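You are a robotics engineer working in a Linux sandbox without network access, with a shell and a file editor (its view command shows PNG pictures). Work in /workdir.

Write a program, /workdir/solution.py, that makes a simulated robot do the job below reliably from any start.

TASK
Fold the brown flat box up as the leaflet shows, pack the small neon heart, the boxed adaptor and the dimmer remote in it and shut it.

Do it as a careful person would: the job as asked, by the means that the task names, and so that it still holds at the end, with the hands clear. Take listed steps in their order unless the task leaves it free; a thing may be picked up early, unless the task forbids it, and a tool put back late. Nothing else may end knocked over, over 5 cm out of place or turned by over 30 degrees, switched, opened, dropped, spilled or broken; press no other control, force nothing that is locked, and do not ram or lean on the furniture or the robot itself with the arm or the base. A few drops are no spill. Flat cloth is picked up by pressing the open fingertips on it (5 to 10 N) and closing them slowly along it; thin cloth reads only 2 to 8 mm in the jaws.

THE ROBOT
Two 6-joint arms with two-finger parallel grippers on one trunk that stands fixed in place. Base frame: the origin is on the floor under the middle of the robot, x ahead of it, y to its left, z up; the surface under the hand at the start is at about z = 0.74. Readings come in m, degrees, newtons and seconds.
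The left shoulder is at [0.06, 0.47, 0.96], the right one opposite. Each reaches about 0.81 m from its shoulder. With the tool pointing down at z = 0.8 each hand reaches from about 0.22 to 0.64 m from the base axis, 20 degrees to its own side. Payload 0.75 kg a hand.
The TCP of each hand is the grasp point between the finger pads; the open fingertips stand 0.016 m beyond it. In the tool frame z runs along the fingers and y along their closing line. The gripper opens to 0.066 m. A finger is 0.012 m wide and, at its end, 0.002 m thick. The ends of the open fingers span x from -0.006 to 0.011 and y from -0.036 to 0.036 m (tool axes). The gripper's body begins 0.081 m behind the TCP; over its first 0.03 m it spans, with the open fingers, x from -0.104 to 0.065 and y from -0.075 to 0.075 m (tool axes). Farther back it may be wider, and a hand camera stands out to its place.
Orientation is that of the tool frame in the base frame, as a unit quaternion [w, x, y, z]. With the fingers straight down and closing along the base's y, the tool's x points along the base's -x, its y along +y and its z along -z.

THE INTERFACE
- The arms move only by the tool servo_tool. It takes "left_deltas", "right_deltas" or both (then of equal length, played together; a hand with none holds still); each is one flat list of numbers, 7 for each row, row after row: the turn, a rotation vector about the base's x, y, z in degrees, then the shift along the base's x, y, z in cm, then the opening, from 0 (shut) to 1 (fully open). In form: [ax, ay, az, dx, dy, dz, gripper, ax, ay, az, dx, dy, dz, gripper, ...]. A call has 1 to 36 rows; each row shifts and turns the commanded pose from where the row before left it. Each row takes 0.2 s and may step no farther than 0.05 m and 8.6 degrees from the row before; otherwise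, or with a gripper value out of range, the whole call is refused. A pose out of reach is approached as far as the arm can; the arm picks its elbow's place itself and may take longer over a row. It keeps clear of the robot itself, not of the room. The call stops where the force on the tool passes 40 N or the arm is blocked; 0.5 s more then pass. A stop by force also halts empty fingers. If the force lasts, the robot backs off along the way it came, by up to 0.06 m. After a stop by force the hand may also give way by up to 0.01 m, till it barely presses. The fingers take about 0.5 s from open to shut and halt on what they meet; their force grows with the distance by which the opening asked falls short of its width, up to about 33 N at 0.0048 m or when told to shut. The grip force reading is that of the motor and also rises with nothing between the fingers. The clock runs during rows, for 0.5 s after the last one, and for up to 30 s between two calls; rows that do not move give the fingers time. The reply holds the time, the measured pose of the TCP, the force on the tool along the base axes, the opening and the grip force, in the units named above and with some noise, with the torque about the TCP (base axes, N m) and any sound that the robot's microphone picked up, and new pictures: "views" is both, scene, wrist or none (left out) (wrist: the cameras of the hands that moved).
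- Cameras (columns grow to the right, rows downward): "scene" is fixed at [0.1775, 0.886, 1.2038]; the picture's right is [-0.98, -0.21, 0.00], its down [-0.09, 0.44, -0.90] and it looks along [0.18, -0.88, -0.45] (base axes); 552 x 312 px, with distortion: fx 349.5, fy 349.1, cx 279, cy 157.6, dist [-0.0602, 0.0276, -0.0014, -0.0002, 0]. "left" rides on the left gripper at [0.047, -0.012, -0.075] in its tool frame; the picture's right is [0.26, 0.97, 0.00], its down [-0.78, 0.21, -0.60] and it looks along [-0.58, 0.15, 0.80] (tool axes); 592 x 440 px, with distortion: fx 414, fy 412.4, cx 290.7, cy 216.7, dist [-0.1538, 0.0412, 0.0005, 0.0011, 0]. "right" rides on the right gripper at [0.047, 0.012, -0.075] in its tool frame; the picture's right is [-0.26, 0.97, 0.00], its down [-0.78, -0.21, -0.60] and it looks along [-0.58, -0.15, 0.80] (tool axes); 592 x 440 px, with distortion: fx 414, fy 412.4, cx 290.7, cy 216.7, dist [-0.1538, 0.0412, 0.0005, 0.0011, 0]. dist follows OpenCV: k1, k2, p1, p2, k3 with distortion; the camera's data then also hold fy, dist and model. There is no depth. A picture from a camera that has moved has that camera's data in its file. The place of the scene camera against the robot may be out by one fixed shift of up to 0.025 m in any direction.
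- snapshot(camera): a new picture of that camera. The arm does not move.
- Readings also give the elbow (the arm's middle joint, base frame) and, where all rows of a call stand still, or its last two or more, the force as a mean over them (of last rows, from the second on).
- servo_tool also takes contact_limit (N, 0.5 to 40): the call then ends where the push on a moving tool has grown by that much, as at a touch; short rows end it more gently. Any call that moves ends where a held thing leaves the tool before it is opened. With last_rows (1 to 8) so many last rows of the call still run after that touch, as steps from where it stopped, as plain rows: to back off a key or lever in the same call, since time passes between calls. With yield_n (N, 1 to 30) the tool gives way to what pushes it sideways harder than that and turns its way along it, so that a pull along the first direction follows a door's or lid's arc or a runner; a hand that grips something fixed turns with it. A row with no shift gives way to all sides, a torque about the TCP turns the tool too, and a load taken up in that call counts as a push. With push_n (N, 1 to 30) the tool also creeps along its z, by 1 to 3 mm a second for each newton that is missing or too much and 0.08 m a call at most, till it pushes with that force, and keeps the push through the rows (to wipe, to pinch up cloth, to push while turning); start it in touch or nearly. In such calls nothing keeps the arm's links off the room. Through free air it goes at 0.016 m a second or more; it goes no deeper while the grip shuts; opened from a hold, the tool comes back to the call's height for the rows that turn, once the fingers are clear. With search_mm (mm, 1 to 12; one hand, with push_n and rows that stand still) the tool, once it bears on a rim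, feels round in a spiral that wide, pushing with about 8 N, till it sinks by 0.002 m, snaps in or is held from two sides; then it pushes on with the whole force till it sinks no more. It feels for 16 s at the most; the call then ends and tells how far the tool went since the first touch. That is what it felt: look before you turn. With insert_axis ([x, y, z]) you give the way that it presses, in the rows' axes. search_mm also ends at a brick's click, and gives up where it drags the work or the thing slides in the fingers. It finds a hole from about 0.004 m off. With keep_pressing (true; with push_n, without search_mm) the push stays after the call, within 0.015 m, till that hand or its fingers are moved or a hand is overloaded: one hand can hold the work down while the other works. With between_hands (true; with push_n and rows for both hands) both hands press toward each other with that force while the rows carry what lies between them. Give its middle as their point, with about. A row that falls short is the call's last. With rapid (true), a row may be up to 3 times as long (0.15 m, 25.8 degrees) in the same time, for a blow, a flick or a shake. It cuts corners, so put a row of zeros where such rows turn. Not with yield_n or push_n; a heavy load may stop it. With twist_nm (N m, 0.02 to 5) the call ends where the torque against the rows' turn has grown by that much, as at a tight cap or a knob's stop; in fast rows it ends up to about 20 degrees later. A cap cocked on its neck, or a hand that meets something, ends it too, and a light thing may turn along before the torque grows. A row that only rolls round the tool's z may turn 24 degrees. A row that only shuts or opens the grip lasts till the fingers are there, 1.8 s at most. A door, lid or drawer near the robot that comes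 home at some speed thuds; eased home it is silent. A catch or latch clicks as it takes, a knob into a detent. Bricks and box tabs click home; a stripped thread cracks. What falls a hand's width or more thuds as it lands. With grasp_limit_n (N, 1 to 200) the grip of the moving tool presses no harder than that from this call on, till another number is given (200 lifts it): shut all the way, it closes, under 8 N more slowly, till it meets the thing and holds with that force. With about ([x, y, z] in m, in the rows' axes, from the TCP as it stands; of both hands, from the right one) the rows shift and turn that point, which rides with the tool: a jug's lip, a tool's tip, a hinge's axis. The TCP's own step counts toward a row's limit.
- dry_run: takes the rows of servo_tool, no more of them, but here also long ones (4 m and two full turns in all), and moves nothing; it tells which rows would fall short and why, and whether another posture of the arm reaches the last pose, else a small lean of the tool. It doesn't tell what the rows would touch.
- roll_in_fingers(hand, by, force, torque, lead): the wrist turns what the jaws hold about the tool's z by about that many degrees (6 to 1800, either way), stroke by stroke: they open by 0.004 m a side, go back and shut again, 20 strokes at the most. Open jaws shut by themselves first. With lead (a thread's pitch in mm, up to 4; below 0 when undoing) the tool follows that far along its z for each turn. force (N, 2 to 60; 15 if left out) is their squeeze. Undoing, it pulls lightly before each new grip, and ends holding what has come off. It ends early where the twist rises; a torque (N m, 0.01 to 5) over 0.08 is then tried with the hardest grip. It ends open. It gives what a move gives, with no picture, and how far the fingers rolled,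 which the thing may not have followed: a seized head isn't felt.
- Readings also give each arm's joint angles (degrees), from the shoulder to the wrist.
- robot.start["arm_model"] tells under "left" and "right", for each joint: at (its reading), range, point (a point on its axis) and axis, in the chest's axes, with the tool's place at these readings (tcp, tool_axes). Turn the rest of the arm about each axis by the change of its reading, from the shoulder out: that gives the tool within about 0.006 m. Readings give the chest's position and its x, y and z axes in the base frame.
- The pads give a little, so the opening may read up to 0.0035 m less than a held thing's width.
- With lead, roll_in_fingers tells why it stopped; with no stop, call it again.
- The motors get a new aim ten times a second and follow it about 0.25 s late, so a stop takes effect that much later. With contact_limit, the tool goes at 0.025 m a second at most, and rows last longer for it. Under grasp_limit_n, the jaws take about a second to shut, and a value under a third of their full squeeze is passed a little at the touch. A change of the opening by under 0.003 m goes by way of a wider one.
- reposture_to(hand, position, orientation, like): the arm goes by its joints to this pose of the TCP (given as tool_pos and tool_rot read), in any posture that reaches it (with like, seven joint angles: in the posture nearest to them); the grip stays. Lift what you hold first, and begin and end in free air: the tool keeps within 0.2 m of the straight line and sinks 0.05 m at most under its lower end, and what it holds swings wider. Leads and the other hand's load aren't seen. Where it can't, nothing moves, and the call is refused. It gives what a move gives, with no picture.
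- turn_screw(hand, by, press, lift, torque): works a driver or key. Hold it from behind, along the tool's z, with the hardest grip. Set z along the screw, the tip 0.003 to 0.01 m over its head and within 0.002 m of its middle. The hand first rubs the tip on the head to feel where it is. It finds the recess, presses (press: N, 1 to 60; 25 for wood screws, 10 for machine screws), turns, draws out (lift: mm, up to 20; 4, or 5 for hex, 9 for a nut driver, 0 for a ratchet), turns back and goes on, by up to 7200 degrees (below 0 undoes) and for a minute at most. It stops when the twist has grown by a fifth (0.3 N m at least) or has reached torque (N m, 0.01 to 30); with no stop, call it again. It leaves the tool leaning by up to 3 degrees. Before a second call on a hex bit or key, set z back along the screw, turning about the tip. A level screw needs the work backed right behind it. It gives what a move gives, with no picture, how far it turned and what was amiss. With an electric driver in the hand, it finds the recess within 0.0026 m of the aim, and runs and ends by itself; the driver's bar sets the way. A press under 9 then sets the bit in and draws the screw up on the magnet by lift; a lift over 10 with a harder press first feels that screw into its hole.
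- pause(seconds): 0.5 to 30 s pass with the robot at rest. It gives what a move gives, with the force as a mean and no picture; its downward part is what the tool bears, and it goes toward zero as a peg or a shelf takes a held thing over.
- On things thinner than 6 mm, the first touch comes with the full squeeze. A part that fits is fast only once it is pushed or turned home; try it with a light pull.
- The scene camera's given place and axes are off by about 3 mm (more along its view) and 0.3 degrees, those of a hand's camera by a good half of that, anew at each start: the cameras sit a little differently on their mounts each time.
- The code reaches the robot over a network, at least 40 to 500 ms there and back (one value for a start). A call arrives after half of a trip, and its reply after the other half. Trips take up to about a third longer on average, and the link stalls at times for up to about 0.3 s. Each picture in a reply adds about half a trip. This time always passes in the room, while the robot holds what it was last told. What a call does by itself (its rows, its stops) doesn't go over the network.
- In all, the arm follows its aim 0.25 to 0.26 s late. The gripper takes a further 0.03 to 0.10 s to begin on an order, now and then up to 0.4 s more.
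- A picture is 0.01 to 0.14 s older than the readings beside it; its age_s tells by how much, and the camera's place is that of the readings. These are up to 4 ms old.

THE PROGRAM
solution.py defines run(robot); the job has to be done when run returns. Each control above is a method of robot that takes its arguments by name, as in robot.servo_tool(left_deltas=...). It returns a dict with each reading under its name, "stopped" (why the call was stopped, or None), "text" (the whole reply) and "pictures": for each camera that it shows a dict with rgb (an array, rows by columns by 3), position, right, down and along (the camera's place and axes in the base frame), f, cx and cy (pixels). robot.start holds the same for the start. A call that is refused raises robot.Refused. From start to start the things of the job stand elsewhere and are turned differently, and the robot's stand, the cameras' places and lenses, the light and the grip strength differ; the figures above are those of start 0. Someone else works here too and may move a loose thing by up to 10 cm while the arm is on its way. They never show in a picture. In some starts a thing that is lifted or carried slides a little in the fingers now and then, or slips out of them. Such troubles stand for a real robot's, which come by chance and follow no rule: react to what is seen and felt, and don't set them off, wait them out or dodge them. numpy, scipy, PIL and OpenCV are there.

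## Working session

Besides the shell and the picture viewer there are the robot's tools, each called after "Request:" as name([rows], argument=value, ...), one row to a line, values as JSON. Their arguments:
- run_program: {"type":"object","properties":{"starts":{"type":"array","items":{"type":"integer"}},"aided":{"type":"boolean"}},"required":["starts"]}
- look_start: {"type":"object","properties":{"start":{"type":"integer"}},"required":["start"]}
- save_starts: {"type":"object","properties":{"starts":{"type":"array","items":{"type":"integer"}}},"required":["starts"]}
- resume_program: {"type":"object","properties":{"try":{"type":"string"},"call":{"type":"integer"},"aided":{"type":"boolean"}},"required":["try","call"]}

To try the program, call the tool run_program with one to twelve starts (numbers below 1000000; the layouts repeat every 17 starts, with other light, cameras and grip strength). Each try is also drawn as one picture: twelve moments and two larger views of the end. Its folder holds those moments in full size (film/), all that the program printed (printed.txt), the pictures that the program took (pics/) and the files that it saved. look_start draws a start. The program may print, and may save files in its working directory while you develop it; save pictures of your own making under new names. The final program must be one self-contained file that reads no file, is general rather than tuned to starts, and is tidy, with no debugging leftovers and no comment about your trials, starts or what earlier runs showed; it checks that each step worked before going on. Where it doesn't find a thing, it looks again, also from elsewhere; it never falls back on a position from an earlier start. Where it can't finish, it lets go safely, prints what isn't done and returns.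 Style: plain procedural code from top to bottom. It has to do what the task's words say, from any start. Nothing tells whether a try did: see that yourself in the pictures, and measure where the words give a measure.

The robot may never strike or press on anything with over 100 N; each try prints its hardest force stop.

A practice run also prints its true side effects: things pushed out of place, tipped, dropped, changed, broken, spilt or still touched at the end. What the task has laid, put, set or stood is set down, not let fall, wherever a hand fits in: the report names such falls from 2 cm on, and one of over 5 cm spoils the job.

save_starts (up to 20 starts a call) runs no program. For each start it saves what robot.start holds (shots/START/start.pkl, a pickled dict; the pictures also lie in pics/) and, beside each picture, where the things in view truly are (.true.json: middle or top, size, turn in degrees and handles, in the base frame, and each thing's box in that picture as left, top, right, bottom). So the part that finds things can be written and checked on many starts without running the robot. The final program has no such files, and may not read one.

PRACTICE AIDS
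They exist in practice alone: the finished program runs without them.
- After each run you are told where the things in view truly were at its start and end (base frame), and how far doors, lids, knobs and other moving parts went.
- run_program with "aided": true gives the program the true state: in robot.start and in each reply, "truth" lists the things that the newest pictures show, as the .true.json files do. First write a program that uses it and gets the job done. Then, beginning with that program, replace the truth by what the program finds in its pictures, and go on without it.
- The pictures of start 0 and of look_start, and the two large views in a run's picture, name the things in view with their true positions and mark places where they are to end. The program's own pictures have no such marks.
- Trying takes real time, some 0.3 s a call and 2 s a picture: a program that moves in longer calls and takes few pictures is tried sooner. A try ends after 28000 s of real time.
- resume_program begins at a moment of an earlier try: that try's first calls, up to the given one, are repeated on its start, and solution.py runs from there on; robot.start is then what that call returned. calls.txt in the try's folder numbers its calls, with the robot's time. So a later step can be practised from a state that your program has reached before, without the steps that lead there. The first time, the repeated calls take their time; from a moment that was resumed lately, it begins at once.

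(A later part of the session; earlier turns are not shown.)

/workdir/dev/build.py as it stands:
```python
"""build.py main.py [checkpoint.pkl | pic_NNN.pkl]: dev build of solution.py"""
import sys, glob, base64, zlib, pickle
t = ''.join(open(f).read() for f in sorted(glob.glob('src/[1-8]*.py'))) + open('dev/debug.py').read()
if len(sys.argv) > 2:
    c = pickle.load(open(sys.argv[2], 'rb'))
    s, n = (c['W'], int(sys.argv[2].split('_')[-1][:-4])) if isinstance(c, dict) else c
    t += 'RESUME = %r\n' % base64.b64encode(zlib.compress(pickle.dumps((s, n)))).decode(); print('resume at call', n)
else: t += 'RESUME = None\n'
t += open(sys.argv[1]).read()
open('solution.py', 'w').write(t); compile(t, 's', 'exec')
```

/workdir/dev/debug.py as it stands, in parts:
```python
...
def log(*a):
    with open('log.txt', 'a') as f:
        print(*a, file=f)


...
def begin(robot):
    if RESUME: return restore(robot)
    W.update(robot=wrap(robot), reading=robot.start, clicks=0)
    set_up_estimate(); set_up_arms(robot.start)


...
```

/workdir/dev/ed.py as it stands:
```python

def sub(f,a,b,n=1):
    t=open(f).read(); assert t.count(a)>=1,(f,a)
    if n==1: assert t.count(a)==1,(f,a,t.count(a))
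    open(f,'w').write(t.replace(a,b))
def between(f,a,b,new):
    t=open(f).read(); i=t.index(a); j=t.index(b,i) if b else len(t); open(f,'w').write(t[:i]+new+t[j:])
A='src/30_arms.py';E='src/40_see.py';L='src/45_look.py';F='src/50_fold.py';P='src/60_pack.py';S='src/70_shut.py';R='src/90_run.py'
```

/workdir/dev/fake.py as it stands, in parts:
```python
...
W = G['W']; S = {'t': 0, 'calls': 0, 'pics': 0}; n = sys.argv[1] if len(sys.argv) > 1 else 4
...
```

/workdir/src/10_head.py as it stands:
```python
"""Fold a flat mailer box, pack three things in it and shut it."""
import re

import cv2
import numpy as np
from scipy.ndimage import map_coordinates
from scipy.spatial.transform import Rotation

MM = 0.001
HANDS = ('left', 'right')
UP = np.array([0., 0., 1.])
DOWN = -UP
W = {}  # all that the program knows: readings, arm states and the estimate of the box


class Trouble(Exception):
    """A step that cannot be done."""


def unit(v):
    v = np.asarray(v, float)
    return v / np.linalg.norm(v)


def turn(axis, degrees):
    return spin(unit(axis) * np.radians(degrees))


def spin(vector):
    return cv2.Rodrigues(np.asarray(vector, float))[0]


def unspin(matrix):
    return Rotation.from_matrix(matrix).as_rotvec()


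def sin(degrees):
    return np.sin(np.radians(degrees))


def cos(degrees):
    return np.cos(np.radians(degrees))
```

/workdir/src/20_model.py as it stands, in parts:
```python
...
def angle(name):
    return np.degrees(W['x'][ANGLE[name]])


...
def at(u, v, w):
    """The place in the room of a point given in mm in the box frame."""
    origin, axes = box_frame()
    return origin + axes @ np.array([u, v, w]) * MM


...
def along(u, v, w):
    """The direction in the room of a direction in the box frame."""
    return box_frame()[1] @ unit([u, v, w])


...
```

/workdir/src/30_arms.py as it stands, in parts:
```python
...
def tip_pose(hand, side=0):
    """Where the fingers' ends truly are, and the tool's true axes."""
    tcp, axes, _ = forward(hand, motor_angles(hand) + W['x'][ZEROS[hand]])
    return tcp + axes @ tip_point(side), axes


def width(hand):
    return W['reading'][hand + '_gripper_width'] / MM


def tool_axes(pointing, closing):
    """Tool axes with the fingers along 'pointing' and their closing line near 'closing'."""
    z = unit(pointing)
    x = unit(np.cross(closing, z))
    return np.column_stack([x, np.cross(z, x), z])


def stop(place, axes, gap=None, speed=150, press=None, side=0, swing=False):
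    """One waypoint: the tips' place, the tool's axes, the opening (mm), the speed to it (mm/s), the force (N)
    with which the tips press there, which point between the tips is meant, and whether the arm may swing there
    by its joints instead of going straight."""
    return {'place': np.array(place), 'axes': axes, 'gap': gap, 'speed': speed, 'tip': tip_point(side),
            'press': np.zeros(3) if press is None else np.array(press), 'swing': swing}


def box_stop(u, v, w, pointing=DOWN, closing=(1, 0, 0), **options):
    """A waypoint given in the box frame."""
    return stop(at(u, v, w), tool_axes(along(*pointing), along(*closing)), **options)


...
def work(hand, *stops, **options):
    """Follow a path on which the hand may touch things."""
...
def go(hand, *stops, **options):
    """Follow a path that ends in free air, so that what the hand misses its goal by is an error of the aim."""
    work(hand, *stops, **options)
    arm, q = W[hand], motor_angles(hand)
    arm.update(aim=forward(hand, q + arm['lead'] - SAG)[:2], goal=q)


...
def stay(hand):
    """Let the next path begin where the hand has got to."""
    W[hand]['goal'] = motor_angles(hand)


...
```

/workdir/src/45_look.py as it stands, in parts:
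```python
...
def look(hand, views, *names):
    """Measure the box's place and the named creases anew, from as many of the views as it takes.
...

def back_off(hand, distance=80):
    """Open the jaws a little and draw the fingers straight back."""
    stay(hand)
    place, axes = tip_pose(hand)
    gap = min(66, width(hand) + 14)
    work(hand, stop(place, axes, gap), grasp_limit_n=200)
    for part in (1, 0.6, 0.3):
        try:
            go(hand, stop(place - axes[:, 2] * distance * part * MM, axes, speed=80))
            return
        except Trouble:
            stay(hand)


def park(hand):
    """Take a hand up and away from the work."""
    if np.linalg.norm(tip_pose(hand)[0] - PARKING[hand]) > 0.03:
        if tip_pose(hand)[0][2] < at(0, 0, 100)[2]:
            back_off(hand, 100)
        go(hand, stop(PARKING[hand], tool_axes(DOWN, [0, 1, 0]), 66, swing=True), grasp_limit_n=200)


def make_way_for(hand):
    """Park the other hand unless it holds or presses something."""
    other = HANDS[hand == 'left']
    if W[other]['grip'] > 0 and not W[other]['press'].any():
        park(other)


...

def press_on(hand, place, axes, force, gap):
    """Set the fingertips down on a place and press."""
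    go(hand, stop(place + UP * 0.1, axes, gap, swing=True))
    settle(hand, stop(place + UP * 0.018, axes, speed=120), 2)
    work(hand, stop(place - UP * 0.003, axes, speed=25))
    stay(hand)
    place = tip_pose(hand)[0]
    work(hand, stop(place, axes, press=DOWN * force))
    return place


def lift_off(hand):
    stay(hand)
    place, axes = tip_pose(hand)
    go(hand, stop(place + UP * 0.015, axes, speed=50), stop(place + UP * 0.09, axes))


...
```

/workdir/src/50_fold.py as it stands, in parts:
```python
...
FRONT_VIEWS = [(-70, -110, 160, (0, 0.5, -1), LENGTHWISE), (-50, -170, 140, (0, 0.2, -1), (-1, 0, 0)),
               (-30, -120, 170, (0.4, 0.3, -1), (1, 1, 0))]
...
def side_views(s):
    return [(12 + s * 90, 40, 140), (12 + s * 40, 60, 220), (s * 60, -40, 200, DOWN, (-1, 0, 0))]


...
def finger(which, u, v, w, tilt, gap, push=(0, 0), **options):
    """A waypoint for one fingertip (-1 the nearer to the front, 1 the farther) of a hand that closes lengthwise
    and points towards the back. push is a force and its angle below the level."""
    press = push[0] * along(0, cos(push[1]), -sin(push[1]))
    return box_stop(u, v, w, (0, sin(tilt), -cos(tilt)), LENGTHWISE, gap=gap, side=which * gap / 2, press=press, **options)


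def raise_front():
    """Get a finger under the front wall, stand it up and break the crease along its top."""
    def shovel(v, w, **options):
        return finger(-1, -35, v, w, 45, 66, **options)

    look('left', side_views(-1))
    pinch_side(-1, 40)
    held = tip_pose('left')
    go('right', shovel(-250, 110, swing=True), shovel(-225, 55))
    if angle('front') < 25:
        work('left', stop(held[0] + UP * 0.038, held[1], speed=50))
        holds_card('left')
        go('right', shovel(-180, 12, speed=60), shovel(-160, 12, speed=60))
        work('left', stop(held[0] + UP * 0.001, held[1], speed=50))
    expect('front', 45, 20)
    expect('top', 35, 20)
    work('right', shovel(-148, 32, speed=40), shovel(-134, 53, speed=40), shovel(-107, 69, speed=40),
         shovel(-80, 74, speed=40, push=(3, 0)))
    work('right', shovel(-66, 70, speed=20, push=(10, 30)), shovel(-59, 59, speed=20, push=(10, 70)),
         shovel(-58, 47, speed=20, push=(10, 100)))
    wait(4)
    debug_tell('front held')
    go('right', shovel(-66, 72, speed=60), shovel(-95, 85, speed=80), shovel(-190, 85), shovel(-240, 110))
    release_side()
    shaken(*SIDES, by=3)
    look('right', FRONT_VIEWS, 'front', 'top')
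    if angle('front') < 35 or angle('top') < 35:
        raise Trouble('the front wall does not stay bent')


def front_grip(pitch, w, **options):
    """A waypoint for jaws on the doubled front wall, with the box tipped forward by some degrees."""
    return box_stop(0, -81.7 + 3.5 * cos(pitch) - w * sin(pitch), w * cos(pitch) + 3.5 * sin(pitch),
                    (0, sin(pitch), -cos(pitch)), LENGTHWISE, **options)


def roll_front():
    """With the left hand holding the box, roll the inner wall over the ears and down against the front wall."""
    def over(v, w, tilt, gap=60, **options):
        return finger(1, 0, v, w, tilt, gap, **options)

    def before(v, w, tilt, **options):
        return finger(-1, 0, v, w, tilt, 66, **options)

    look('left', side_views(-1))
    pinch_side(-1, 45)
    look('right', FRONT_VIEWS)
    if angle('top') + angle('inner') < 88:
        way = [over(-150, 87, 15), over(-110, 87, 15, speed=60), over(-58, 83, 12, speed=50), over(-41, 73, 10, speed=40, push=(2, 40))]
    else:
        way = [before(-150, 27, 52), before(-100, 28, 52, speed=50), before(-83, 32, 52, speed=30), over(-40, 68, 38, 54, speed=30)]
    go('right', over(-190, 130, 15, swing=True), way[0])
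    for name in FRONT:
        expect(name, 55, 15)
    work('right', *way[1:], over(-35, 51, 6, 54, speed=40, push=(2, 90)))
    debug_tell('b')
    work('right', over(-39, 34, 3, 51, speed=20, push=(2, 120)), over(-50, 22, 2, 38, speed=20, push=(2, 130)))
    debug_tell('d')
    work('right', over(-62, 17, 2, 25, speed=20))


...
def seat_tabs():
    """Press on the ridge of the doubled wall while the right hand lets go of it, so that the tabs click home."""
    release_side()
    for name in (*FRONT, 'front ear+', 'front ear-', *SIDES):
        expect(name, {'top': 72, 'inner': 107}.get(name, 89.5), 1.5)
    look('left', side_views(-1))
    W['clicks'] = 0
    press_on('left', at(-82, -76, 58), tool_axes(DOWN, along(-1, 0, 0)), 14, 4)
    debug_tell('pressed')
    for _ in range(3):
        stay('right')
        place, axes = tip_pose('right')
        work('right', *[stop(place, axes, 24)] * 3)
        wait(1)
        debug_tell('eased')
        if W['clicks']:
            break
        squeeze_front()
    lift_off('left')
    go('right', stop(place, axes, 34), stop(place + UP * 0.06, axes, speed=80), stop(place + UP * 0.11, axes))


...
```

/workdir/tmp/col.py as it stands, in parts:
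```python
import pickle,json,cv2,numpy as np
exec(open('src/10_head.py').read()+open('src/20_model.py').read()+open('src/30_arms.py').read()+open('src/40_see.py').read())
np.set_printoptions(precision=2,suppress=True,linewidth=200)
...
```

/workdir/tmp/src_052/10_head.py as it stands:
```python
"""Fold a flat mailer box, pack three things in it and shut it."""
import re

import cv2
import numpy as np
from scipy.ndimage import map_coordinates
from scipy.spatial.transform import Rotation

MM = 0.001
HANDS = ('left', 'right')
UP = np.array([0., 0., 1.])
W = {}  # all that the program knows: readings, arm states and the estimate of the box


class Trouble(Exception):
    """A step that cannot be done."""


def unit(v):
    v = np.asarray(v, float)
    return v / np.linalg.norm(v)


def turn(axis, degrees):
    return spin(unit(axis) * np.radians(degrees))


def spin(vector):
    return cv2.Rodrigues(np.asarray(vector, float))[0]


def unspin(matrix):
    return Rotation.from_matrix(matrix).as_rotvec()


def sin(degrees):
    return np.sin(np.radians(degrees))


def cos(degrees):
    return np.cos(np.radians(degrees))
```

```bash
cd /workdir; cut -c1-220 runs/058_start5/log.txt | head -32; sed -n '8,26p' runs/058_start5/moves.txt | cut -c1-90
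```

```text
== 4 248 t450
>> lock
L250 t451 (0.350 0.086 -0) e(7 3 1) l105:0.90
    jaws 2.0
L255 t463 (0.350 0.083 -0) e(5 1 1) r120:0.96
T258 b (0.346, 0.083, 0.742, 0.0, 0) front=88 fre+=92 fre-=90 inner=11 side+=89 side-=90 top=92
T260 d (0.345, 0.08, 0.742, -1.0, 0) front=89 fre+=90 fre-=90 inner=49 side+=90 side-=90 top=98
    jaws 19.1 jaws 8.6
T264 f (0.345, 0.08, 0.742, -1.0, 0) front=90 fre+=90 fre-=90 inner=104 side+=89 side-=89 top=77
L267 t484 (0.351 0.079 -0) e(6 0 1) top=72/78 l58:0.93
#268 t486 l [-82.3  24.3 141.5] e[ -0.3 100.3 -16.5] F[-1.  3.  0.] w52.6 N0 left hand out of reach, approached as far as the arm can: row 5 (row 5: the arm would meet the other arm; short by 0.004 m and 7.0 degrees)
!!268 Once more, because the left hand was stopped (out of reach)
L278 t504 (0.350 0.080 -0) e(5 2 1) top=72/78 inner=107/101 l71:0.97
    jaws 2.0
L283 t515 (0.351 0.079 -0) e(7 1 1) top=72/79 inner=107/100 r84:0.98
T286 b (0.344, 0.079, 0.741, 0.0, 0) front=90 fre-=90 inner=100 side+=89 side-=90 top=80
T288 d (0.344, 0.079, 0.741, 0.0, 0) front=90 fre-=90 inner=100 side+=89 side-=90 top=80
#290 t529 r [ -3.2 -80.7  10.9] e[-3.2 -1.9 -5.2] F[2. 7. 0.] w8.2 N33 heard: click, click
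    jaws 8.2
T291 f (0.343, 0.076, 0.742, -1.0, 0) front=90 fre-=90 inner=100 side+=89 side-=90 top=80
L294 t536 (0.351 0.075 -0) e(6 1 1) top=72/80 inner=107/100 l59:0.93
#295 t539 l [-78.2  28.1 139.8] e[  3.8 104.1 -18.2] F[-2.  3. -1.] w56.2 N0 left hand out of reach, approached as far as the arm can: row 4 (row 4: the arm would meet the other arm; short by 0.003 m and 4.0 degrees)
!!295 Once more, because the left hand was stopped (out of reach)
#297 t541 l [-77.   26.  143.5] e[  0.5   1.  -76.1] F[-2.  3. -0.] w65.9 N0 left hand out of reach, approached as far as the arm can: row 1 (row 1: the arm would meet the other arm; short by 0.024 m and 1.0 degrees)
#298 t542 l [-77.   25.8 143.5] e[  0.8  -0.4 -44.2] F[-0.  1.  0.] w65.9 N0 left hand out of reach, approached as far as the arm can: row 1 (row 1: the arm would meet the other arm; short by 0.027 m and 1.0 degrees)
#299 t543 l [-77.   25.7 143.5] e[  1.   -1.5 -20.2] F[-1.  1. -0.] w65.9 N0 left hand out of reach, approached as far as the arm can: row 1 (row 1: the arm would meet the other arm; short by 0.022 m and 1.0 degrees)
L307 t557 (0.351 0.077 0) e(6 3 1) top=72/80 inner=107/99 l69:1.00
    jaws 2.0
L312 t569 (0.352 0.076 1) e(6 1 1) top=72/80 inner=107/99 r84:0.94
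T315 b (0.346, 0.075, 0.741, 0.0, 0) front=90 fre-=90 inner=99 side+=89 side-=90 top=80
T317 d (0.346, 0.075, 0.741, 0.0, 0) front=90 fre-=90 inner=99 side+=89 side-=90 top=80
    jaws 8.6
#259 t472 r [ -1.  -72.7  17.8] e[-1.  -3.7 -3.6] F[-0.  2.  4.] w38.2 N1 
#261 t474 r [ -3.  -75.8  15.7] e[-3.  -1.3 -0.8] F[3. 8. 0.] w25.4 N2 
#262 t475 r [ -2.8 -78.4  16.5] e[-2.8  0.3  0.3] F[1. 3. 0.] w19.1 N27 
#263 t477 r [  0.4 -81.2  17.9] e[ 0.4 -2.5  1.8] F[2. 5. 0.] w8.6 N33 
#265 t479 l [-90.9  42.8 135.5] e[ 3.4 -2.9  2.7] F[-1. -1. -2.] w29.6 N0 
#266 t484 l [-77.2  42.2 137.8] e[ 0.8  2.2 -2.2] F[-0.  0.  0.] w65.9 N0 
#268 t486 l [-82.3  24.3 141.5] e[ -0.3 100.3 -16.5] F[-1.  3.  0.] w52.6 N0 left hand out
#269 t488 l [-82.2  22.8 142.2] e[ 0.1 -1.5  0.7] F[-1.  3. -0.] w65.9 N0 
#270 t489 l [-80.2  15.4 221.6] e[ 1.6 -5.4  0.1] F[ 0. -1. -2.] w65.9 N0 
#271 t492 l [-23.6 339.8 246.3] e[-0.6 -0.8  5.9] F[ 3. -0. -0.] w65.9 N0 
#272 t494 r [ -2.2 -82.7  14.3] e[-1.4 -3.5 -3.5] F[ 3.  6. -2.] w22.2 N0 
#273 t495 r [ -1.8 -84.4  95.6] e[-0.6 -2.2 -2.2] F[-0. -0. -2.] w22.2 N0 
#274 t496 r [ -0.6 -82.9  98.3] e[1.2 1.5 2.8] F[ 2.  4. -2.] w36.3 N0 
#275 t498 r [ -0.9 -86.3 194.4] e[ 1.3  1.2 -1.2] F[-0.  1. -3.] w36.3 N0 
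#276 t501 r [ -17.7 -329.   252. ] e[ 1.3  0.4 11.5] F[2. 2. 1.] w65.9 N0 
#277 t504 l [-78.2  40.2 132.2] e[-0.2  0.2 -7.8] F[-2.  2. -0.] w65.9 N0 
#279 t510 l [-98.5  47.8  69.4] e[-2.4  2.8 -0.6] F[ 0. -0.  1.] w39.8 N0 
#280 t512 l [-96.9  46.9  22.5] e[-0.8  1.9  0.5] F[ 0. -1.  0.] w39.8 N0 
#281 t513 l [-96.3  46.7  21.5] e[ 0.2  1.7 -0.5] F[0. 0. 2.] w2.0 N33 
```

```bash
cd /workdir; python3 - <<'E'
exec(open('dev/ed.py').read())
sub(F,"""    look('left', side_views(-1))
    W['clicks'] = 0
    press_on('left', at(-82, -76, 58), tool_axes(DOWN, along(-1, 0, 0)), 14, 4)
""","""    look('left', [(-80, 20, 135, DOWN, (-1, 0, 0)), (-60, 60, 200, DOWN, (-1, 0, 0))])
    press_on('left', at(-82, -76, 58), tool_axes(DOWN, along(-1, 0, 0)), 14, 4, height=30)
""")
sub(F,"""    lift_off('left')
    go('right', stop(place, axes, 34)""","""    lift_off('left', height=25)
    go('left', box_stop(-85, 60, 130, DOWN, (-1, 0, 0)))
    go('right', stop(place, axes, 34)""")
sub(F,"""    look('right', FRONT_VIEWS)
    if angle('top')""","""    look('right', FRONT_VIEWS)
    if angle('front') < 82:
        W['clicks'] = 0
    if angle('top')""")
sub(L,"""def press_on(hand, place, axes, force, gap):
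    \"\"\"Set the fingertips down on a place and press.\"\"\"
    go(hand, stop(place + UP * 0.1, axes, gap, swing=True))""","""def press_on(hand, place, axes, force, gap, height=100):
    \"\"\"Set the fingertips down on a place from so many mm above it, and press.\"\"\"
    go(hand, stop(place + UP * height * MM, axes, gap, swing=True))""")
sub(L,"def lift_off(hand):","def lift_off(hand, height=90):")
sub(L,"stop(place + UP * 0.09, axes))","stop(place + UP * height * MM, axes))")
E
python3 dev/build.py dev/k2.py; python3 dev/fake.py 5 | grep -v '^L' | cut -c1-200 | tail -19 | head -8;  python3 dev/build.py dev/k2.py runs/055_start5/ck_4.pkl
```

```text
== 3 175 t293
>> front
== 4 205 t364
>> lock
== 5 232 t407
>> back ears
== 6 266 t488
>> back
resume at call 248
```

Request:
resume_program(try="055_start5", call=248, aided=true)

```text
start 5: the program ran to its end; ended at 586 s after 82 calls; force stops 1, the hardest at 40 N; side effects: order box front is still touched; order box inner is still touched; picture: runs/059_start5/film.png
truly, at the start (base frame, m): brown flat box middle [0.328, 0.222, 0.741], turned -36.0 degrees; small neon heart middle [0.538, 0.046, 0.749], turned 112.0 degrees; brown flat box inside top [0.329, 0.223, 0.743], turned -36.0 degrees; boxed adaptor middle [0.353, -0.083, 0.752], turned -92.0 degrees; dimmer remote middle [0.247, -0.056, 0.748], turned -119.0 degrees; brown flat box lid middle [0.453, 0.392, 0.741], turned to 0.0 degrees (shut 90.0, open 0.0); brown flat box right front ear middle [0.365, 0.062, 0.741], turned to -0.0 degrees (shut 90.0, open 0.0); brown flat box back wall middle [0.392, 0.309, 0.741], turned to -0.0 degrees (shut 90.0, open 0.0); brown flat box left lid wing middle [0.364, 0.461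, 0.741], turned to 0.0 degrees (shut 90.0, open 0.0); brown flat box lid flap middle [0.511, 0.472, 0.741], turned to 0.0 degrees (shut 90.0, open 0.0); brown flat box right lid wing middle [0.545, 0.329, 0.741], turned to 0.0 degrees (shut 90.0, open 0.0); brown flat box left back ear middle [0.292, 0.381, 0.741], turned to 0.0 degrees (shut 90.0, open 0.0); brown flat box inner wall middle [0.23, 0.086, 0.741], turned to -0.0 degrees (shut 90.0, open 0.0); brown flat box right back ear middle [0.491, 0.236, 0.741], turned to 0.0 degrees (shut 90.0, open 0.0); brown flat box wall top middle [0.247, 0.11, 0.741], turned to -0.0 degrees (shut 90.0, open 0.0); brown flat box front wall middle [0.265, 0.134, 0.741], turned to -0.0 degrees (shut 90.0, open 0.0)
truly, at the end (base frame, m): brown flat box middle [0.35, 0.065, 0.743], turned -1.0 degrees; small neon heart middle [0.538, 0.046, 0.749], turned 112.0 degrees; brown flat box inside top [0.35, 0.066, 0.744], turned -1.0 degrees; boxed adaptor middle [0.354, -0.115, 0.752], turned -90.0 degrees; dimmer remote middle [0.242, -0.103, 0.748], turned -117.0 degrees; brown flat box front wall middle [0.349, -0.017, 0.769], turned to 89.7 degrees (shut 90.0, open 0.0); brown flat box inner wall middle [0.349, -0.011, 0.771], turned to 100.4 degrees (shut 90.0, open 0.0); brown flat box wall top middle [0.349, -0.014, 0.796], turned to 80.0 degrees (shut 90.0, open 0.0); brown flat box left side middle [0.254, 0.066, 0.769], turned to 89.8 degrees (shut 90.0, open 0.0); brown flat box right side middle [0.447, 0.064, 0.77], turned to 88.7 degrees (shut 90.0, open 0.0); brown flat box left back ear middle [0.254, 0.173, 0.77], turned to -0.7 degrees (shut 90.0, open 0.0); brown flat box back wall middle [0.351, 0.173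, 0.743], turned to -0.5 degrees (shut 90.0, open 0.0); brown flat box right back ear middle [0.449, 0.171, 0.77], turned to -0.8 degrees (shut 90.0, open 0.0); brown flat box left lid wing middle [0.24, 0.281, 0.742], turned to 0.3 degrees (shut 90.0, open 0.0); brown flat box lid middle [0.352, 0.276, 0.742], turned to 0.0 degrees (shut 90.0, open 0.0); deck rest middle [0.425, -0.3, 0.75], turned -90.0 degrees
truly, parts that move: brown flat box lid turns from 90 (shut) to 0 (open) degrees: 0 at the start, -0.3 to 0.1 on the way, 0 at the end; brown flat box right front ear turns from 90 (shut) to 0 (open) degrees: -0 at the start, -0 to 92.3 on the way, 89.6 at the end; brown flat box back wall turns from 90 (shut) to 0 (open) degrees: -0 at the start, -1.4 to 0.2 on the way, -0.5 at the end; brown flat box left lid wing turns from 90 (shut) to 0 (open) degrees: 0 at the start, 0 to 0.3 on the way, 0.3 at the end; brown flat box lid flap turns from 90 (shut) to 0 (open) degrees: 0 at the start, 0 to 0.2 on the way, 0.2 at the end; brown flat box right lid wing turns from 90 (shut) to 0 (open) degrees: 0 at the start, 0 to 0.3 on the way, 0.3 at the end; brown flat box left back ear turns from 90 (shut) to 0 (open) degrees: 0 at the start, -0.7 to 0 on the way, -0.7 at the end; brown flat box inner wall turns from 90 (shut) to 0 (open) degrees: -0 at the start, -0 to 108.9 on the way, 100.4 at the end
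Once more, because the left hand was stopped (out of reach)
Once more, because the left hand was stopped (out of reach)
gave up the left hand was stopped (out of reach)
```

```bash
cd /workdir; cut -c1-240 runs/059_start5/log.txt | sed 's/approached as far as the arm can//' | head -22; sed -n '12,22p' runs/059_start5/moves.txt | cut -c1-90
```

```text
== 4 248 t450
>> lock
L250 t451 (0.350 0.086 -0) e(7 3 1) l105:0.90
    jaws 2.0
L255 t462 (0.350 0.083 -0) e(5 1 1) r118:0.97
T258 b (0.346, 0.082, 0.742, -1.0, 0) front=89 fre+=92 fre-=90 inner=11 side+=90 side-=90 top=92
T260 d (0.345, 0.08, 0.742, -2.0, 0) front=89 fre+=91 fre-=90 inner=49 side+=90 side-=90 top=98
    jaws 9.4
T263 f (0.345, 0.08, 0.742, -1.0, 0) front=90 fre+=90 fre-=90 inner=109 side+=89 side-=90 top=70
L266 t478 (0.350 0.085 -0) e(5 6 1) l113:1.00
#267 t480 l [-80.7 -50.  100.7] e[ 1.3 26.  12.7] F[-2.  4.  0.] w3.1 N0 left hand out of reach, : row 3 (row 3: the arm would meet the other arm; short by 0.029 m and 0.0 degrees)
!!267 Once more, because the left hand was stopped (out of reach)
#269 t481 l [-81.1 -51.3 100.4] e[ -0.3  -0.7 -80.2] F[-1.  3.  0.] w17.2 N0 left hand out of reach, : row 1 (row 1: the arm would meet the other arm; short by 0.026 m and 1.0 degrees)
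#270 t482 l [-81.1 -51.4 100.4] e[ -0.3  -1.1 -48.2] F[-2.  3. -1.] w17.2 N0 left hand out of reach, : row 1 (row 1: the arm would meet the other arm; short by 0.026 m and 1.0 degrees)
#271 t483 l [-81.1 -51.4 100.4] e[ -0.4  -1.2 -24.2] F[-2.  2. -0.] w17.2 N0 left hand out of reach, : row 1 (row 1: the arm would meet the other arm; short by 0.025 m and 1.0 degrees)
#272 t484 l [-80.2 -51.2 100.3] e[ -57.8 -385.7 -140.1] F[-2.  2. -0.] w20.3 N0 left hand out of reach, : row 1 (row 1: the arm would meet the other arm; short by 0.041 m and 7.0 degrees)
#276 t491 r [  11.5 -116.9  126.6] e[  5.9 -17.1 -50.4] F[2. 1. 1.] w36.3 N0  stopped in row 7 (right hand): the force on the tool passed its limit at 40 N (the readings are from after the stop) (hand on the other arm); the commanded pose i
#278 t493 r [  10.1 -175.   144. ] e[ 27.1 160.5 -96.4] F[-3. -4. -1.] w57.3 N0  stopped in row 5 (right hand): the arm was blocked; the commanded pose is now the measured one
L286 t508 (0.353 0.077 -0) e(6 1 1) l119:0.99
    jaws 2.0
L291 t519 (0.352 0.078 0) e(7 1 0) r86:0.99
T294 b (0.345, 0.077, 0.741, 0.0, 0) front=90 fre-=90 inner=102 side+=89 side-=90 top=77
#265 t478 l [-78.9  21.6 130.2] e[ 1.1  1.6 -4.8] F[-2.  3.  0.] w65.5 N0 
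#267 t480 l [-80.7 -50.  100.7] e[ 1.3 26.  12.7] F[-2.  4.  0.] w3.1 N0 left hand out of 
#268 t480 l [-81.1 -51.2 100.3] e[-0.4 -1.2 -0.4] F[-1.  2.  0.] w17.2 N0 
#269 t481 l [-81.1 -51.3 100.4] e[ -0.3  -0.7 -80.2] F[-1.  3.  0.] w17.2 N0 left hand out
#270 t482 l [-81.1 -51.4 100.4] e[ -0.3  -1.1 -48.2] F[-2.  3. -1.] w17.2 N0 left hand out
#271 t483 l [-81.1 -51.4 100.4] e[ -0.4  -1.2 -24.2] F[-2.  2. -0.] w17.2 N0 left hand out
#272 t484 l [-80.2 -51.2 100.3] e[ -57.8 -385.7 -140.1] F[-2.  2. -0.] w20.3 N0 left hand 
#273 t486 r [  0.6 -90.7  13.7] e[-2.2 -4.3 -3.9] F[ 4.  5. -1.] w22.2 N0 
#274 t488 r [   4.6 -100.7   77. ] e[  2.3 -11.3 -20.5] F[  1.   1. -11.] w22.2 N0 
#275 t488 r [   4.7 -101.3   78.5] e[ 0.  -0.7  1.5] F[  0.  -2. -11.] w36.3 N0 
#276 t491 r [  11.5 -116.9  126.6] e[  5.9 -17.1 -50.4] F[2. 1. 1.] w36.3 N0  stopped in r
```

View /workdir/runs/059_start5/film.png

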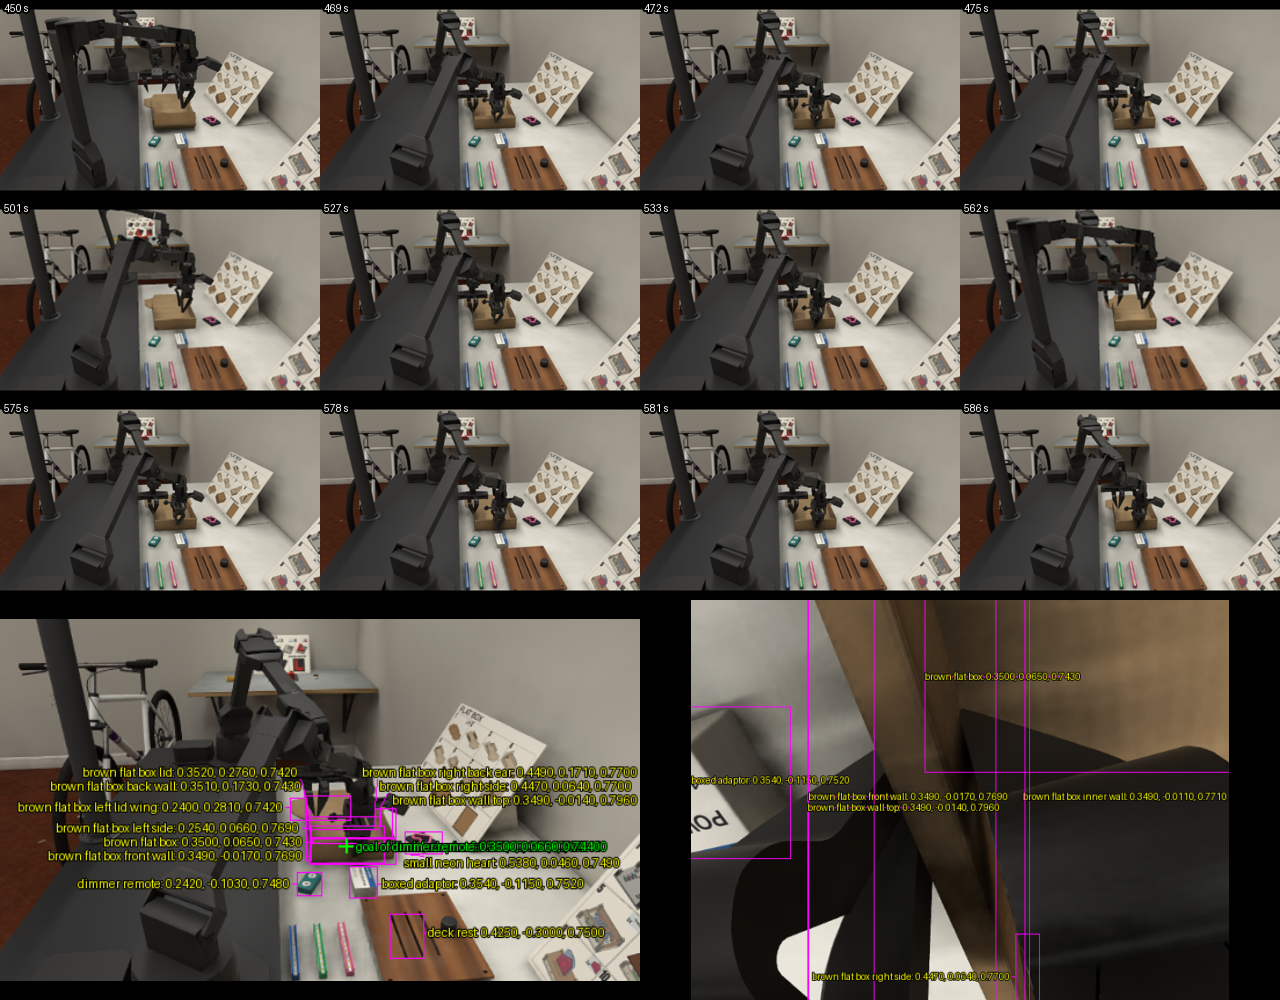

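```bash
cd /workdir; cat > dev/x1.py <<'E'
def probe(hand, base, places):
    tcp, axes = W[hand]['aim']; rows = []
    for p in base + places:
        t = p['place'] - p['axes'] @ p['tip']
        rows += [*np.degrees(unspin(p['axes'] @ axes.T)), *((t - tcp) * 100), min(1, p['gap'] / 66)]; tcp, axes = t, p['axes']
    return W['robot'].dry_run(**{hand + '_deltas': [float(v) for v in rows]})['text']
def run(robot):
    begin(robot); W['reading'] = robot.start
    for closing, a, b in (((-1, 0, 0), 0, 0), ((-1, 0, 0), 0, 20), ((-1, 0, 0), 8, 10), ((-1, 0, 0), 8, 30), ((-1, 1, 0), 0, 0), ((-1, 1, 0), 8, 20), ((0, 1, 0), 10, 35), ((0, 1, 0), 20, 35)):
        A = tool_axes(along(np.tan(np.radians(a)), -np.tan(np.radians(b)), -1), along(*closing)); out = []
        for v, w in ((-76, 57), (-76, 75), (-70, 95), (-45, 95), (-20, 110), (-76, 130)):
            us = list(range(-140, -49, 10))
            t = probe('left', [stop(at(-110, 20, 140), A, 4)], [stop(at(u, v, w), A, 4) for u in us])
            m = re.search(r'short: row ([\d, ]+)', t); bad = [int(k) for k in re.findall(r'\d+', m[1])] if m else []
            out.append(''.join('x' if i + 2 in bad else '.' for i in range(len(us))))
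        log(closing, a, b, *out)
E
python3 dev/build.py dev/x1.py runs/059_start5/pic_266.pkl
```

```text
resume at call 266
```

Request:
resume_program(try="059_start5", call=266, aided=false)

```text
start 5: the program ran to its end; ended at 486 s after 48 calls; force stops 0; side effects: order box front is still touched; order box inner is still touched; picture: runs/060_start5/film.png
truly, at the start (base frame, m): brown flat box middle [0.328, 0.222, 0.741], turned -36.0 degrees; small neon heart middle [0.538, 0.046, 0.749], turned 112.0 degrees; brown flat box inside top [0.329, 0.223, 0.743], turned -36.0 degrees; boxed adaptor middle [0.353, -0.083, 0.752], turned -92.0 degrees; dimmer remote middle [0.247, -0.056, 0.748], turned -119.0 degrees; brown flat box lid middle [0.453, 0.392, 0.741], turned to 0.0 degrees (shut 90.0, open 0.0); brown flat box right front ear middle [0.365, 0.062, 0.741], turned to -0.0 degrees (shut 90.0, open 0.0); brown flat box back wall middle [0.392, 0.309, 0.741], turned to -0.0 degrees (shut 90.0, open 0.0); brown flat box left lid wing middle [0.364, 0.461, 0.741], turned to 0.0 degrees (shut 90.0, open 0.0); brown flat box lid flap middle [0.511, 0.472, 0.741], turned to 0.0 degrees (shut 90.0, open 0.0); brown flat box right lid wing middle [0.545, 0.329, 0.741], turned to 0.0 degrees (shut 90.0, open 0.0); brown flat box left back ear middle [0.292, 0.381, 0.741], turned to 0.0 degrees (shut 90.0, open 0.0); brown flat box inner wall middle [0.23, 0.086, 0.741], turned to -0.0 degrees (shut 90.0, open 0.0); brown flat box right back ear middle [0.491, 0.236, 0.741], turned to 0.0 degrees (shut 90.0, open 0.0); brown flat box wall top middle [0.247, 0.11, 0.741], turned to -0.0 degrees (shut 90.0, open 0.0);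 brown flat box front wall middle [0.265, 0.134, 0.741], turned to -0.0 degrees (shut 90.0, open 0.0)
truly, at the end (base frame, m): brown flat box middle [0.344, 0.079, 0.744], turned -1.0 degrees; small neon heart middle [0.538, 0.046, 0.749], turned 112.0 degrees; brown flat box inside top [0.344, 0.08, 0.746], turned -1.0 degrees; boxed adaptor middle [0.354, -0.115, 0.752], turned -90.0 degrees; dimmer remote middle [0.242, -0.103, 0.748], turned -117.0 degrees; brown flat box inner wall middle [0.344, 0.003, 0.771], turned to 107.5 degrees (shut 90.0, open 0.0); brown flat box front wall middle [0.344, -0.004, 0.769], turned to 89.9 degrees (shut 90.0, open 0.0); brown flat box wall top middle [0.344, -0.001, 0.796], turned to 72.7 degrees (shut 90.0, open 0.0); brown flat box left side middle [0.248, 0.079, 0.771], turned to 89.7 degrees (shut 90.0, open 0.0); brown flat box right side middle [0.441, 0.077, 0.77], turned to 89.2 degrees (shut 90.0, open 0.0); brown flat box left back ear middle [0.249, 0.187, 0.774], turned to -0.7 degrees (shut 90.0, open 0.0); brown flat box back wall middle [0.345, 0.187, 0.746], turned to -1.4 degrees (shut 90.0, open 0.0); brown flat box right back ear middle [0.443, 0.185, 0.772], turned to -0.8 degrees (shut 90.0, open 0.0); brown flat box left lid wing middle [0.234, 0.295, 0.746], turned to 0.3 degrees (shut 90.0, open 0.0); brown flat box lid middle [0.347, 0.29, 0.745], turned to -0.4 degrees (shut 90.0, open 0.0); brown flat box right lid wing middle [0.459, 0.292, 0.745], turned to 0.3 degrees (shut 90.0, open 0.0)
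truly, parts that move: brown flat box lid turns from 90 (shut) to 0 (open) degrees: 0 at the start, -0.4 to 0.1 on the way, -0.4 at the end; brown flat box right front ear turns from 90 (shut) to 0 (open) degrees: -0 at the start, -0 to 92.3 on the way, 89.6 at the end; brown flat box back wall turns from 90 (shut) to 0 (open) degrees: -0 at the start, -1.4 to 0.1 on the way, -1.4 at the end; brown flat box left lid wing turns from 90 (shut) to 0 (open) degrees: 0 at the start, 0 to 0.3 on the way, 0.3 at the end; brown flat box lid flap turns from 90 (shut) to 0 (open) degrees: 0 at the start, 0 to 0 on the way, 0 at the end; brown flat box right lid wing turns from 90 (shut) to 0 (open) degrees: 0 at the start, 0 to 0.3 on the way, 0.3 at the end; brown flat box left back ear turns from 90 (shut) to 0 (open) degrees: 0 at the start, -0.7 to 0 on the way, -0.7 at the end; brown flat box inner wall turns from 90 (shut) to 0 (open) degrees: -0 at the start, -0 to 108.9 on the way, 107.5 at the end
```

```bash
cd /workdir; cat runs/060_start5/log.txt
```

```text
(-1, 0, 0) 0 0 xx....xxxx x.....xxxx .....xxxxx .......xxx .......... .....xxxxx
(-1, 0, 0) 0 20 xxx....... xx......xx ........xx .......... .......... .......xxx
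(-1, 0, 0) 8 10 xxx......x xx......xx ........xx .......... .......... ........xx
(-1, 0, 0) 8 30 xxxx...... xxx....... x......... x......... .......... .........x
(-1, 1, 0) 0 0 x.....xxxx .......xxx ......xxxx ......xxxx .......xxx ..xxxxxxxx
(-1, 1, 0) 8 20 xxx.....xx xx.....xxx ........xx .......... .......... ........xx
(0, 1, 0) 10 35 .......... .......... .......... .......... .......... ..........
(0, 1, 0) 20 35 x......... .......... .......... .......... .......... ..........
```

```bash
cd /workdir; python3 - <<'E'
exec(open('dev/ed.py').read())
sub(F,"""    press_on('left', at(-82, -76, 58), tool_axes(DOWN, along(-1, 0, 0)), 14, 4, height=30)
""","""    press_on('left', at(-78, -76, 60), tool_axes(along(0.07, -0.5, -1), along(-1, 0, 0)), 14, 4, height=30)
""")
sub(F,"return finger(1, 0, v, w","return finger(1, 5, v, w")
sub(F,"return finger(-1, 0, v, w","return finger(-1, 5, v, w")
sub(F,"return box_stop(0, -81.7 + 3.5","return box_stop(5, -81.7 + 3.5")
between(L,'def back_off','def park','''def back_off(hand, distance=80):
    """Open the jaws a little and draw the fingers straight back, giving way to the other hand if need be."""
    stay(hand)
    place, axes = tip_pose(hand)
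    work(hand, stop(place, axes, min(66, width(hand) + 14)), grasp_limit_n=200)
    back, aside = -axes[:, 2] * distance * MM, unit((place - tip_pose(OTHER[hand])[0]) * [1, 1, 0]) * 0.05
    for step in (back, back / 2 + aside, back / 2, aside):
        try:
            go(hand, stop(place + step, axes, speed=80))
            return
        except Trouble:
            stay(hand)
    raise Trouble(f'the {hand} hand cannot be drawn back')


''')
sub(L,"    other = HANDS[hand == 'left']\n","    other = OTHER[hand]\n")
sub('src/10_head.py',"UP = ","OTHER = {'left': 'right', 'right': 'left'}\nUP = ")
E
python3 dev/build.py dev/k2.py; python3 dev/fake.py 5 | grep -v '^L' | cut -c1-200 | tail -19 | head -8;  python3 dev/build.py dev/k2.py runs/055_start5/ck_4.pkl
```

```text
== 3 175 t293
>> front
== 4 205 t364
>> lock
== 5 232 t407
>> back ears
== 6 266 t488
>> back
resume at call 248
```

Request:
resume_program(try="055_start5", call=248, aided=true)

```text
start 5: the program ran to its end; ended at 604 s after 99 calls; force stops 0; side effects: none; picture: runs/061_start5/film.png
truly, at the start (base frame, m): brown flat box middle [0.328, 0.222, 0.741], turned -36.0 degrees; small neon heart middle [0.538, 0.046, 0.749], turned 112.0 degrees; brown flat box inside top [0.329, 0.223, 0.743], turned -36.0 degrees; boxed adaptor middle [0.353, -0.083, 0.752], turned -92.0 degrees; dimmer remote middle [0.247, -0.056, 0.748], turned -119.0 degrees; brown flat box lid middle [0.453, 0.392, 0.741], turned to 0.0 degrees (shut 90.0, open 0.0); brown flat box right front ear middle [0.365, 0.062, 0.741], turned to -0.0 degrees (shut 90.0, open 0.0); brown flat box back wall middle [0.392, 0.309, 0.741], turned to -0.0 degrees (shut 90.0, open 0.0); brown flat box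 left lid wing middle [0.364, 0.461, 0.741], turned to 0.0 degrees (shut 90.0, open 0.0); brown flat box lid flap middle [0.511, 0.472, 0.741], turned to 0.0 degrees (shut 90.0, open 0.0); brown flat box right lid wing middle [0.545, 0.329, 0.741], turned to 0.0 degrees (shut 90.0, open 0.0); brown flat box left back ear middle [0.292, 0.381, 0.741], turned to 0.0 degrees (shut 90.0, open 0.0); brown flat box inner wall middle [0.23, 0.086, 0.741], turned to -0.0 degrees (shut 90.0, open 0.0); brown flat box right back ear middle [0.491, 0.236, 0.741], turned to 0.0 degrees (shut 90.0, open 0.0); brown flat box wall top middle [0.247, 0.11, 0.741], turned to -0.0 degrees (shut 90.0, open 0.0); brown flat box front wall middle [0.265, 0.134, 0.741], turned to -0.0 degrees (shut 90.0, open 0.0)
truly, at the end (base frame, m): brown flat box middle [0.322, 0.061, 0.741], turned 0.0 degrees; small neon heart middle [0.538, 0.046, 0.749], turned 112.0 degrees; brown flat box inside top [0.322, 0.063, 0.743], turned 0.0 degrees; boxed adaptor middle [0.354, -0.115, 0.752], turned -90.0 degrees; dimmer remote middle [0.242, -0.103, 0.748], turned -117.0 degrees; brown flat box left side middle [0.224, 0.062, 0.768], turned to 85.2 degrees (shut 90.0, open 0.0); brown flat box back wall middle [0.323, 0.169, 0.742], turned to 0.0 degrees (shut 90.0, open 0.0); brown flat box left front ear middle [0.252, -0.018, 0.77], turned to 86.3 degrees (shut 90.0, open 0.0); brown flat box inner wall middle [0.322, -0.026, 0.796], turned to 61.6 degrees (shut 90.0, open 0.0); brown flat box left lid wing middle [0.212, 0.277, 0.742], turned to 0.3 degrees (shut 90.0, open 0.0); brown flat box front wall middle [0.322, -0.037, 0.763], turned to 52.2 degrees (shut 90.0, open 0.0); brown flat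 box wall top middle [0.321, -0.052, 0.787], turned to 52.7 degrees (shut 90.0, open 0.0); brown flat box lid middle [0.324, 0.272, 0.741], turned to -0.0 degrees (shut 90.0, open 0.0); brown flat box right side middle [0.421, 0.06, 0.768], turned to 85.5 degrees (shut 90.0, open 0.0); brown flat box right front ear middle [0.391, -0.02, 0.77], turned to 85.0 degrees (shut 90.0, open 0.0); pink light bar middle [0.29, -0.305, 0.749], turned -90.0 degrees
truly, parts that move: brown flat box lid turns from 90 (shut) to 0 (open) degrees: 0 at the start, -0.4 to 0.1 on the way, -0 at the end; brown flat box right front ear turns from 90 (shut) to 0 (open) degrees: -0 at the start, -0 to 93 on the way, 85 at the end; brown flat box back wall turns from 90 (shut) to 0 (open) degrees: -0 at the start, -1.4 to -0 on the way, 0 at the end; brown flat box left lid wing turns from 90 (shut) to 0 (open) degrees: 0 at the start, 0 to 0.3 on the way, 0.3 at the end; brown flat box lid flap turns from 90 (shut) to 0 (open) degrees: 0 at the start, 0 to 0.1 on the way, 0.1 at the end; brown flat box right lid wing turns from 90 (shut) to 0 (open) degrees: 0 at the start, 0 to 0.3 on the way, 0.3 at the end; brown flat box left back ear turns from 90 (shut) to 0 (open) degrees: 0 at the start, -0.7 to 0 on the way, -0.7 at the end; brown flat box inner wall turns from 90 (shut) to 0 (open) degrees: -0 at the start, -0 to 110.2 on the way, 61.6 at the end
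Once more, because the tabs have not clicked home
Once more, because the tabs have not clicked home
gave up the left hand was stopped (out of reach)
```

```bash
cd /workdir; cat > dev/lg <<'E'
#!/bin/bash
# lg run [from-pattern] [lines]
for d in runs/$1*; do echo "--- $d"; sed -n "/${2:-.}/,\$p" $d/log.txt | sed 's/approached as far as the arm can//; s/(the readings are from after the stop)//; s/the commanded pose is now the measured one//; s/Once more, because//' | cut -c1-${4:-200} | head -${3:-70}; done
E
chmod +x dev/lg; dev/lg 061
```

```text
--- runs/061_start5
== 4 248 t450
>> lock
L250 t451 (0.350 0.086 -0) e(7 3 1) l105:0.89
    jaws 2.0
L255 t462 (0.350 0.082 -0) e(5 0 1) r117:0.99
T258 b (0.346, 0.083, 0.742, -1.0, 0) front=90 fre+=93 fre-=90 inner=11 side+=90 side-=90 top=92
T260 d (0.345, 0.08, 0.742, -2.0, 0) front=90 fre+=92 fre-=90 inner=48 side+=90 side-=90 top=98
    jaws 20.3 jaws 9.0
T264 f (0.345, 0.079, 0.742, -1.0, 0) front=90 fre+=90 fre-=90 inner=108 side+=89 side-=90 top=72
L267 t480 (0.350 0.083 -0) e(6 5 1) l113:0.99
T272 pressed (0.345, 0.076, 0.742, -1.0, 0) front=90 fre+=90 fre-=90 inner=108 side+=89 side-=90 top=73
T275 eased (0.339, 0.067, 0.741, -4.0, 0) front=89 fre+=90 fre-=90 inner=90 side+=88 side-=88 top=71
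    jaws 8.6
T279 eased (0.335, 0.077, 0.742, -1.0, 0) front=90 fre+=90 fre-=90 inner=109 side+=88 side-=88 top=70
    jaws 8.2
T283 eased (0.334, 0.075, 0.742, -1.0, 0) front=90 fre+=90 fre-=90 inner=108 side+=88 side-=88 top=70
    jaws 8.2
L290 t513 (0.340 0.076 -0) e(8 1 1) front=89/90 top=90/70 inner=89/108 r98:0.99
!!290  the tabs have not clicked home
L298 t525 (0.337 0.077 -0) e(5 2 1) top=55/70 inner=55/108 l72:0.94
    jaws 2.0
L303 t536 (0.337 0.077 0) e(7 1 0) top=55/70 inner=55/108 r88:1.00
T306 b (0.329, 0.076, 0.741, 0.0, 0) front=90 fre-=90 inner=108 side+=88 side-=90 top=70
T308 d (0.329, 0.076, 0.741, 0.0, 0) front=90 fre-=90 inner=108 side+=88 side-=90 top=70
    jaws 8.2
T311 f (0.328, 0.073, 0.742, -1.0, 0) front=90 fre-=90 inner=110 side+=88 side-=90 top=70
L314 t554 (0.337 0.073 -0) e(6 2 -0) l112:1.00
T319 pressed (0.331, 0.07, 0.743, 0.0, 1) front=90 fre-=90 inner=109 side+=88 side-=90 top=71
T322 eased (0.325, 0.069, 0.741, -1.0, 0) front=90 fre-=90 inner=109 side+=88 side-=88 top=70
    jaws 8.2
T326 eased (0.324, 0.066, 0.742, -1.0, 0) front=90 fre-=90 inner=108 side+=88 side-=88 top=70
    jaws 8.2
T330 eased (0.322, 0.066, 0.742, -1.0, 0) front=90 fre-=90 inner=108 side+=88 side-=88 top=70
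    jaws 8.2
L337 t584 (0.331 0.060 -0) e(9 -1 -0) front=54/52 top=90/53 inner=89/62 side-=90/85 r121:0.79
!!337  the tabs have not clicked home
L345 t596 (0.327 0.061 0) e(5 -0 0) top=58/53 inner=55/62 l125:0.94
#347 t604 l [-97.8  45.7  30.1] e[-0.5  0.7  8.1] F[-0. -1.  1.] w39.8 N0 left hand out of reach, : row 4 (row 4: the arm would meet the robot's body; short by 0.009 m and 0.0 degrees)
!!347 gave up the left hand was stopped (out of reach)
```

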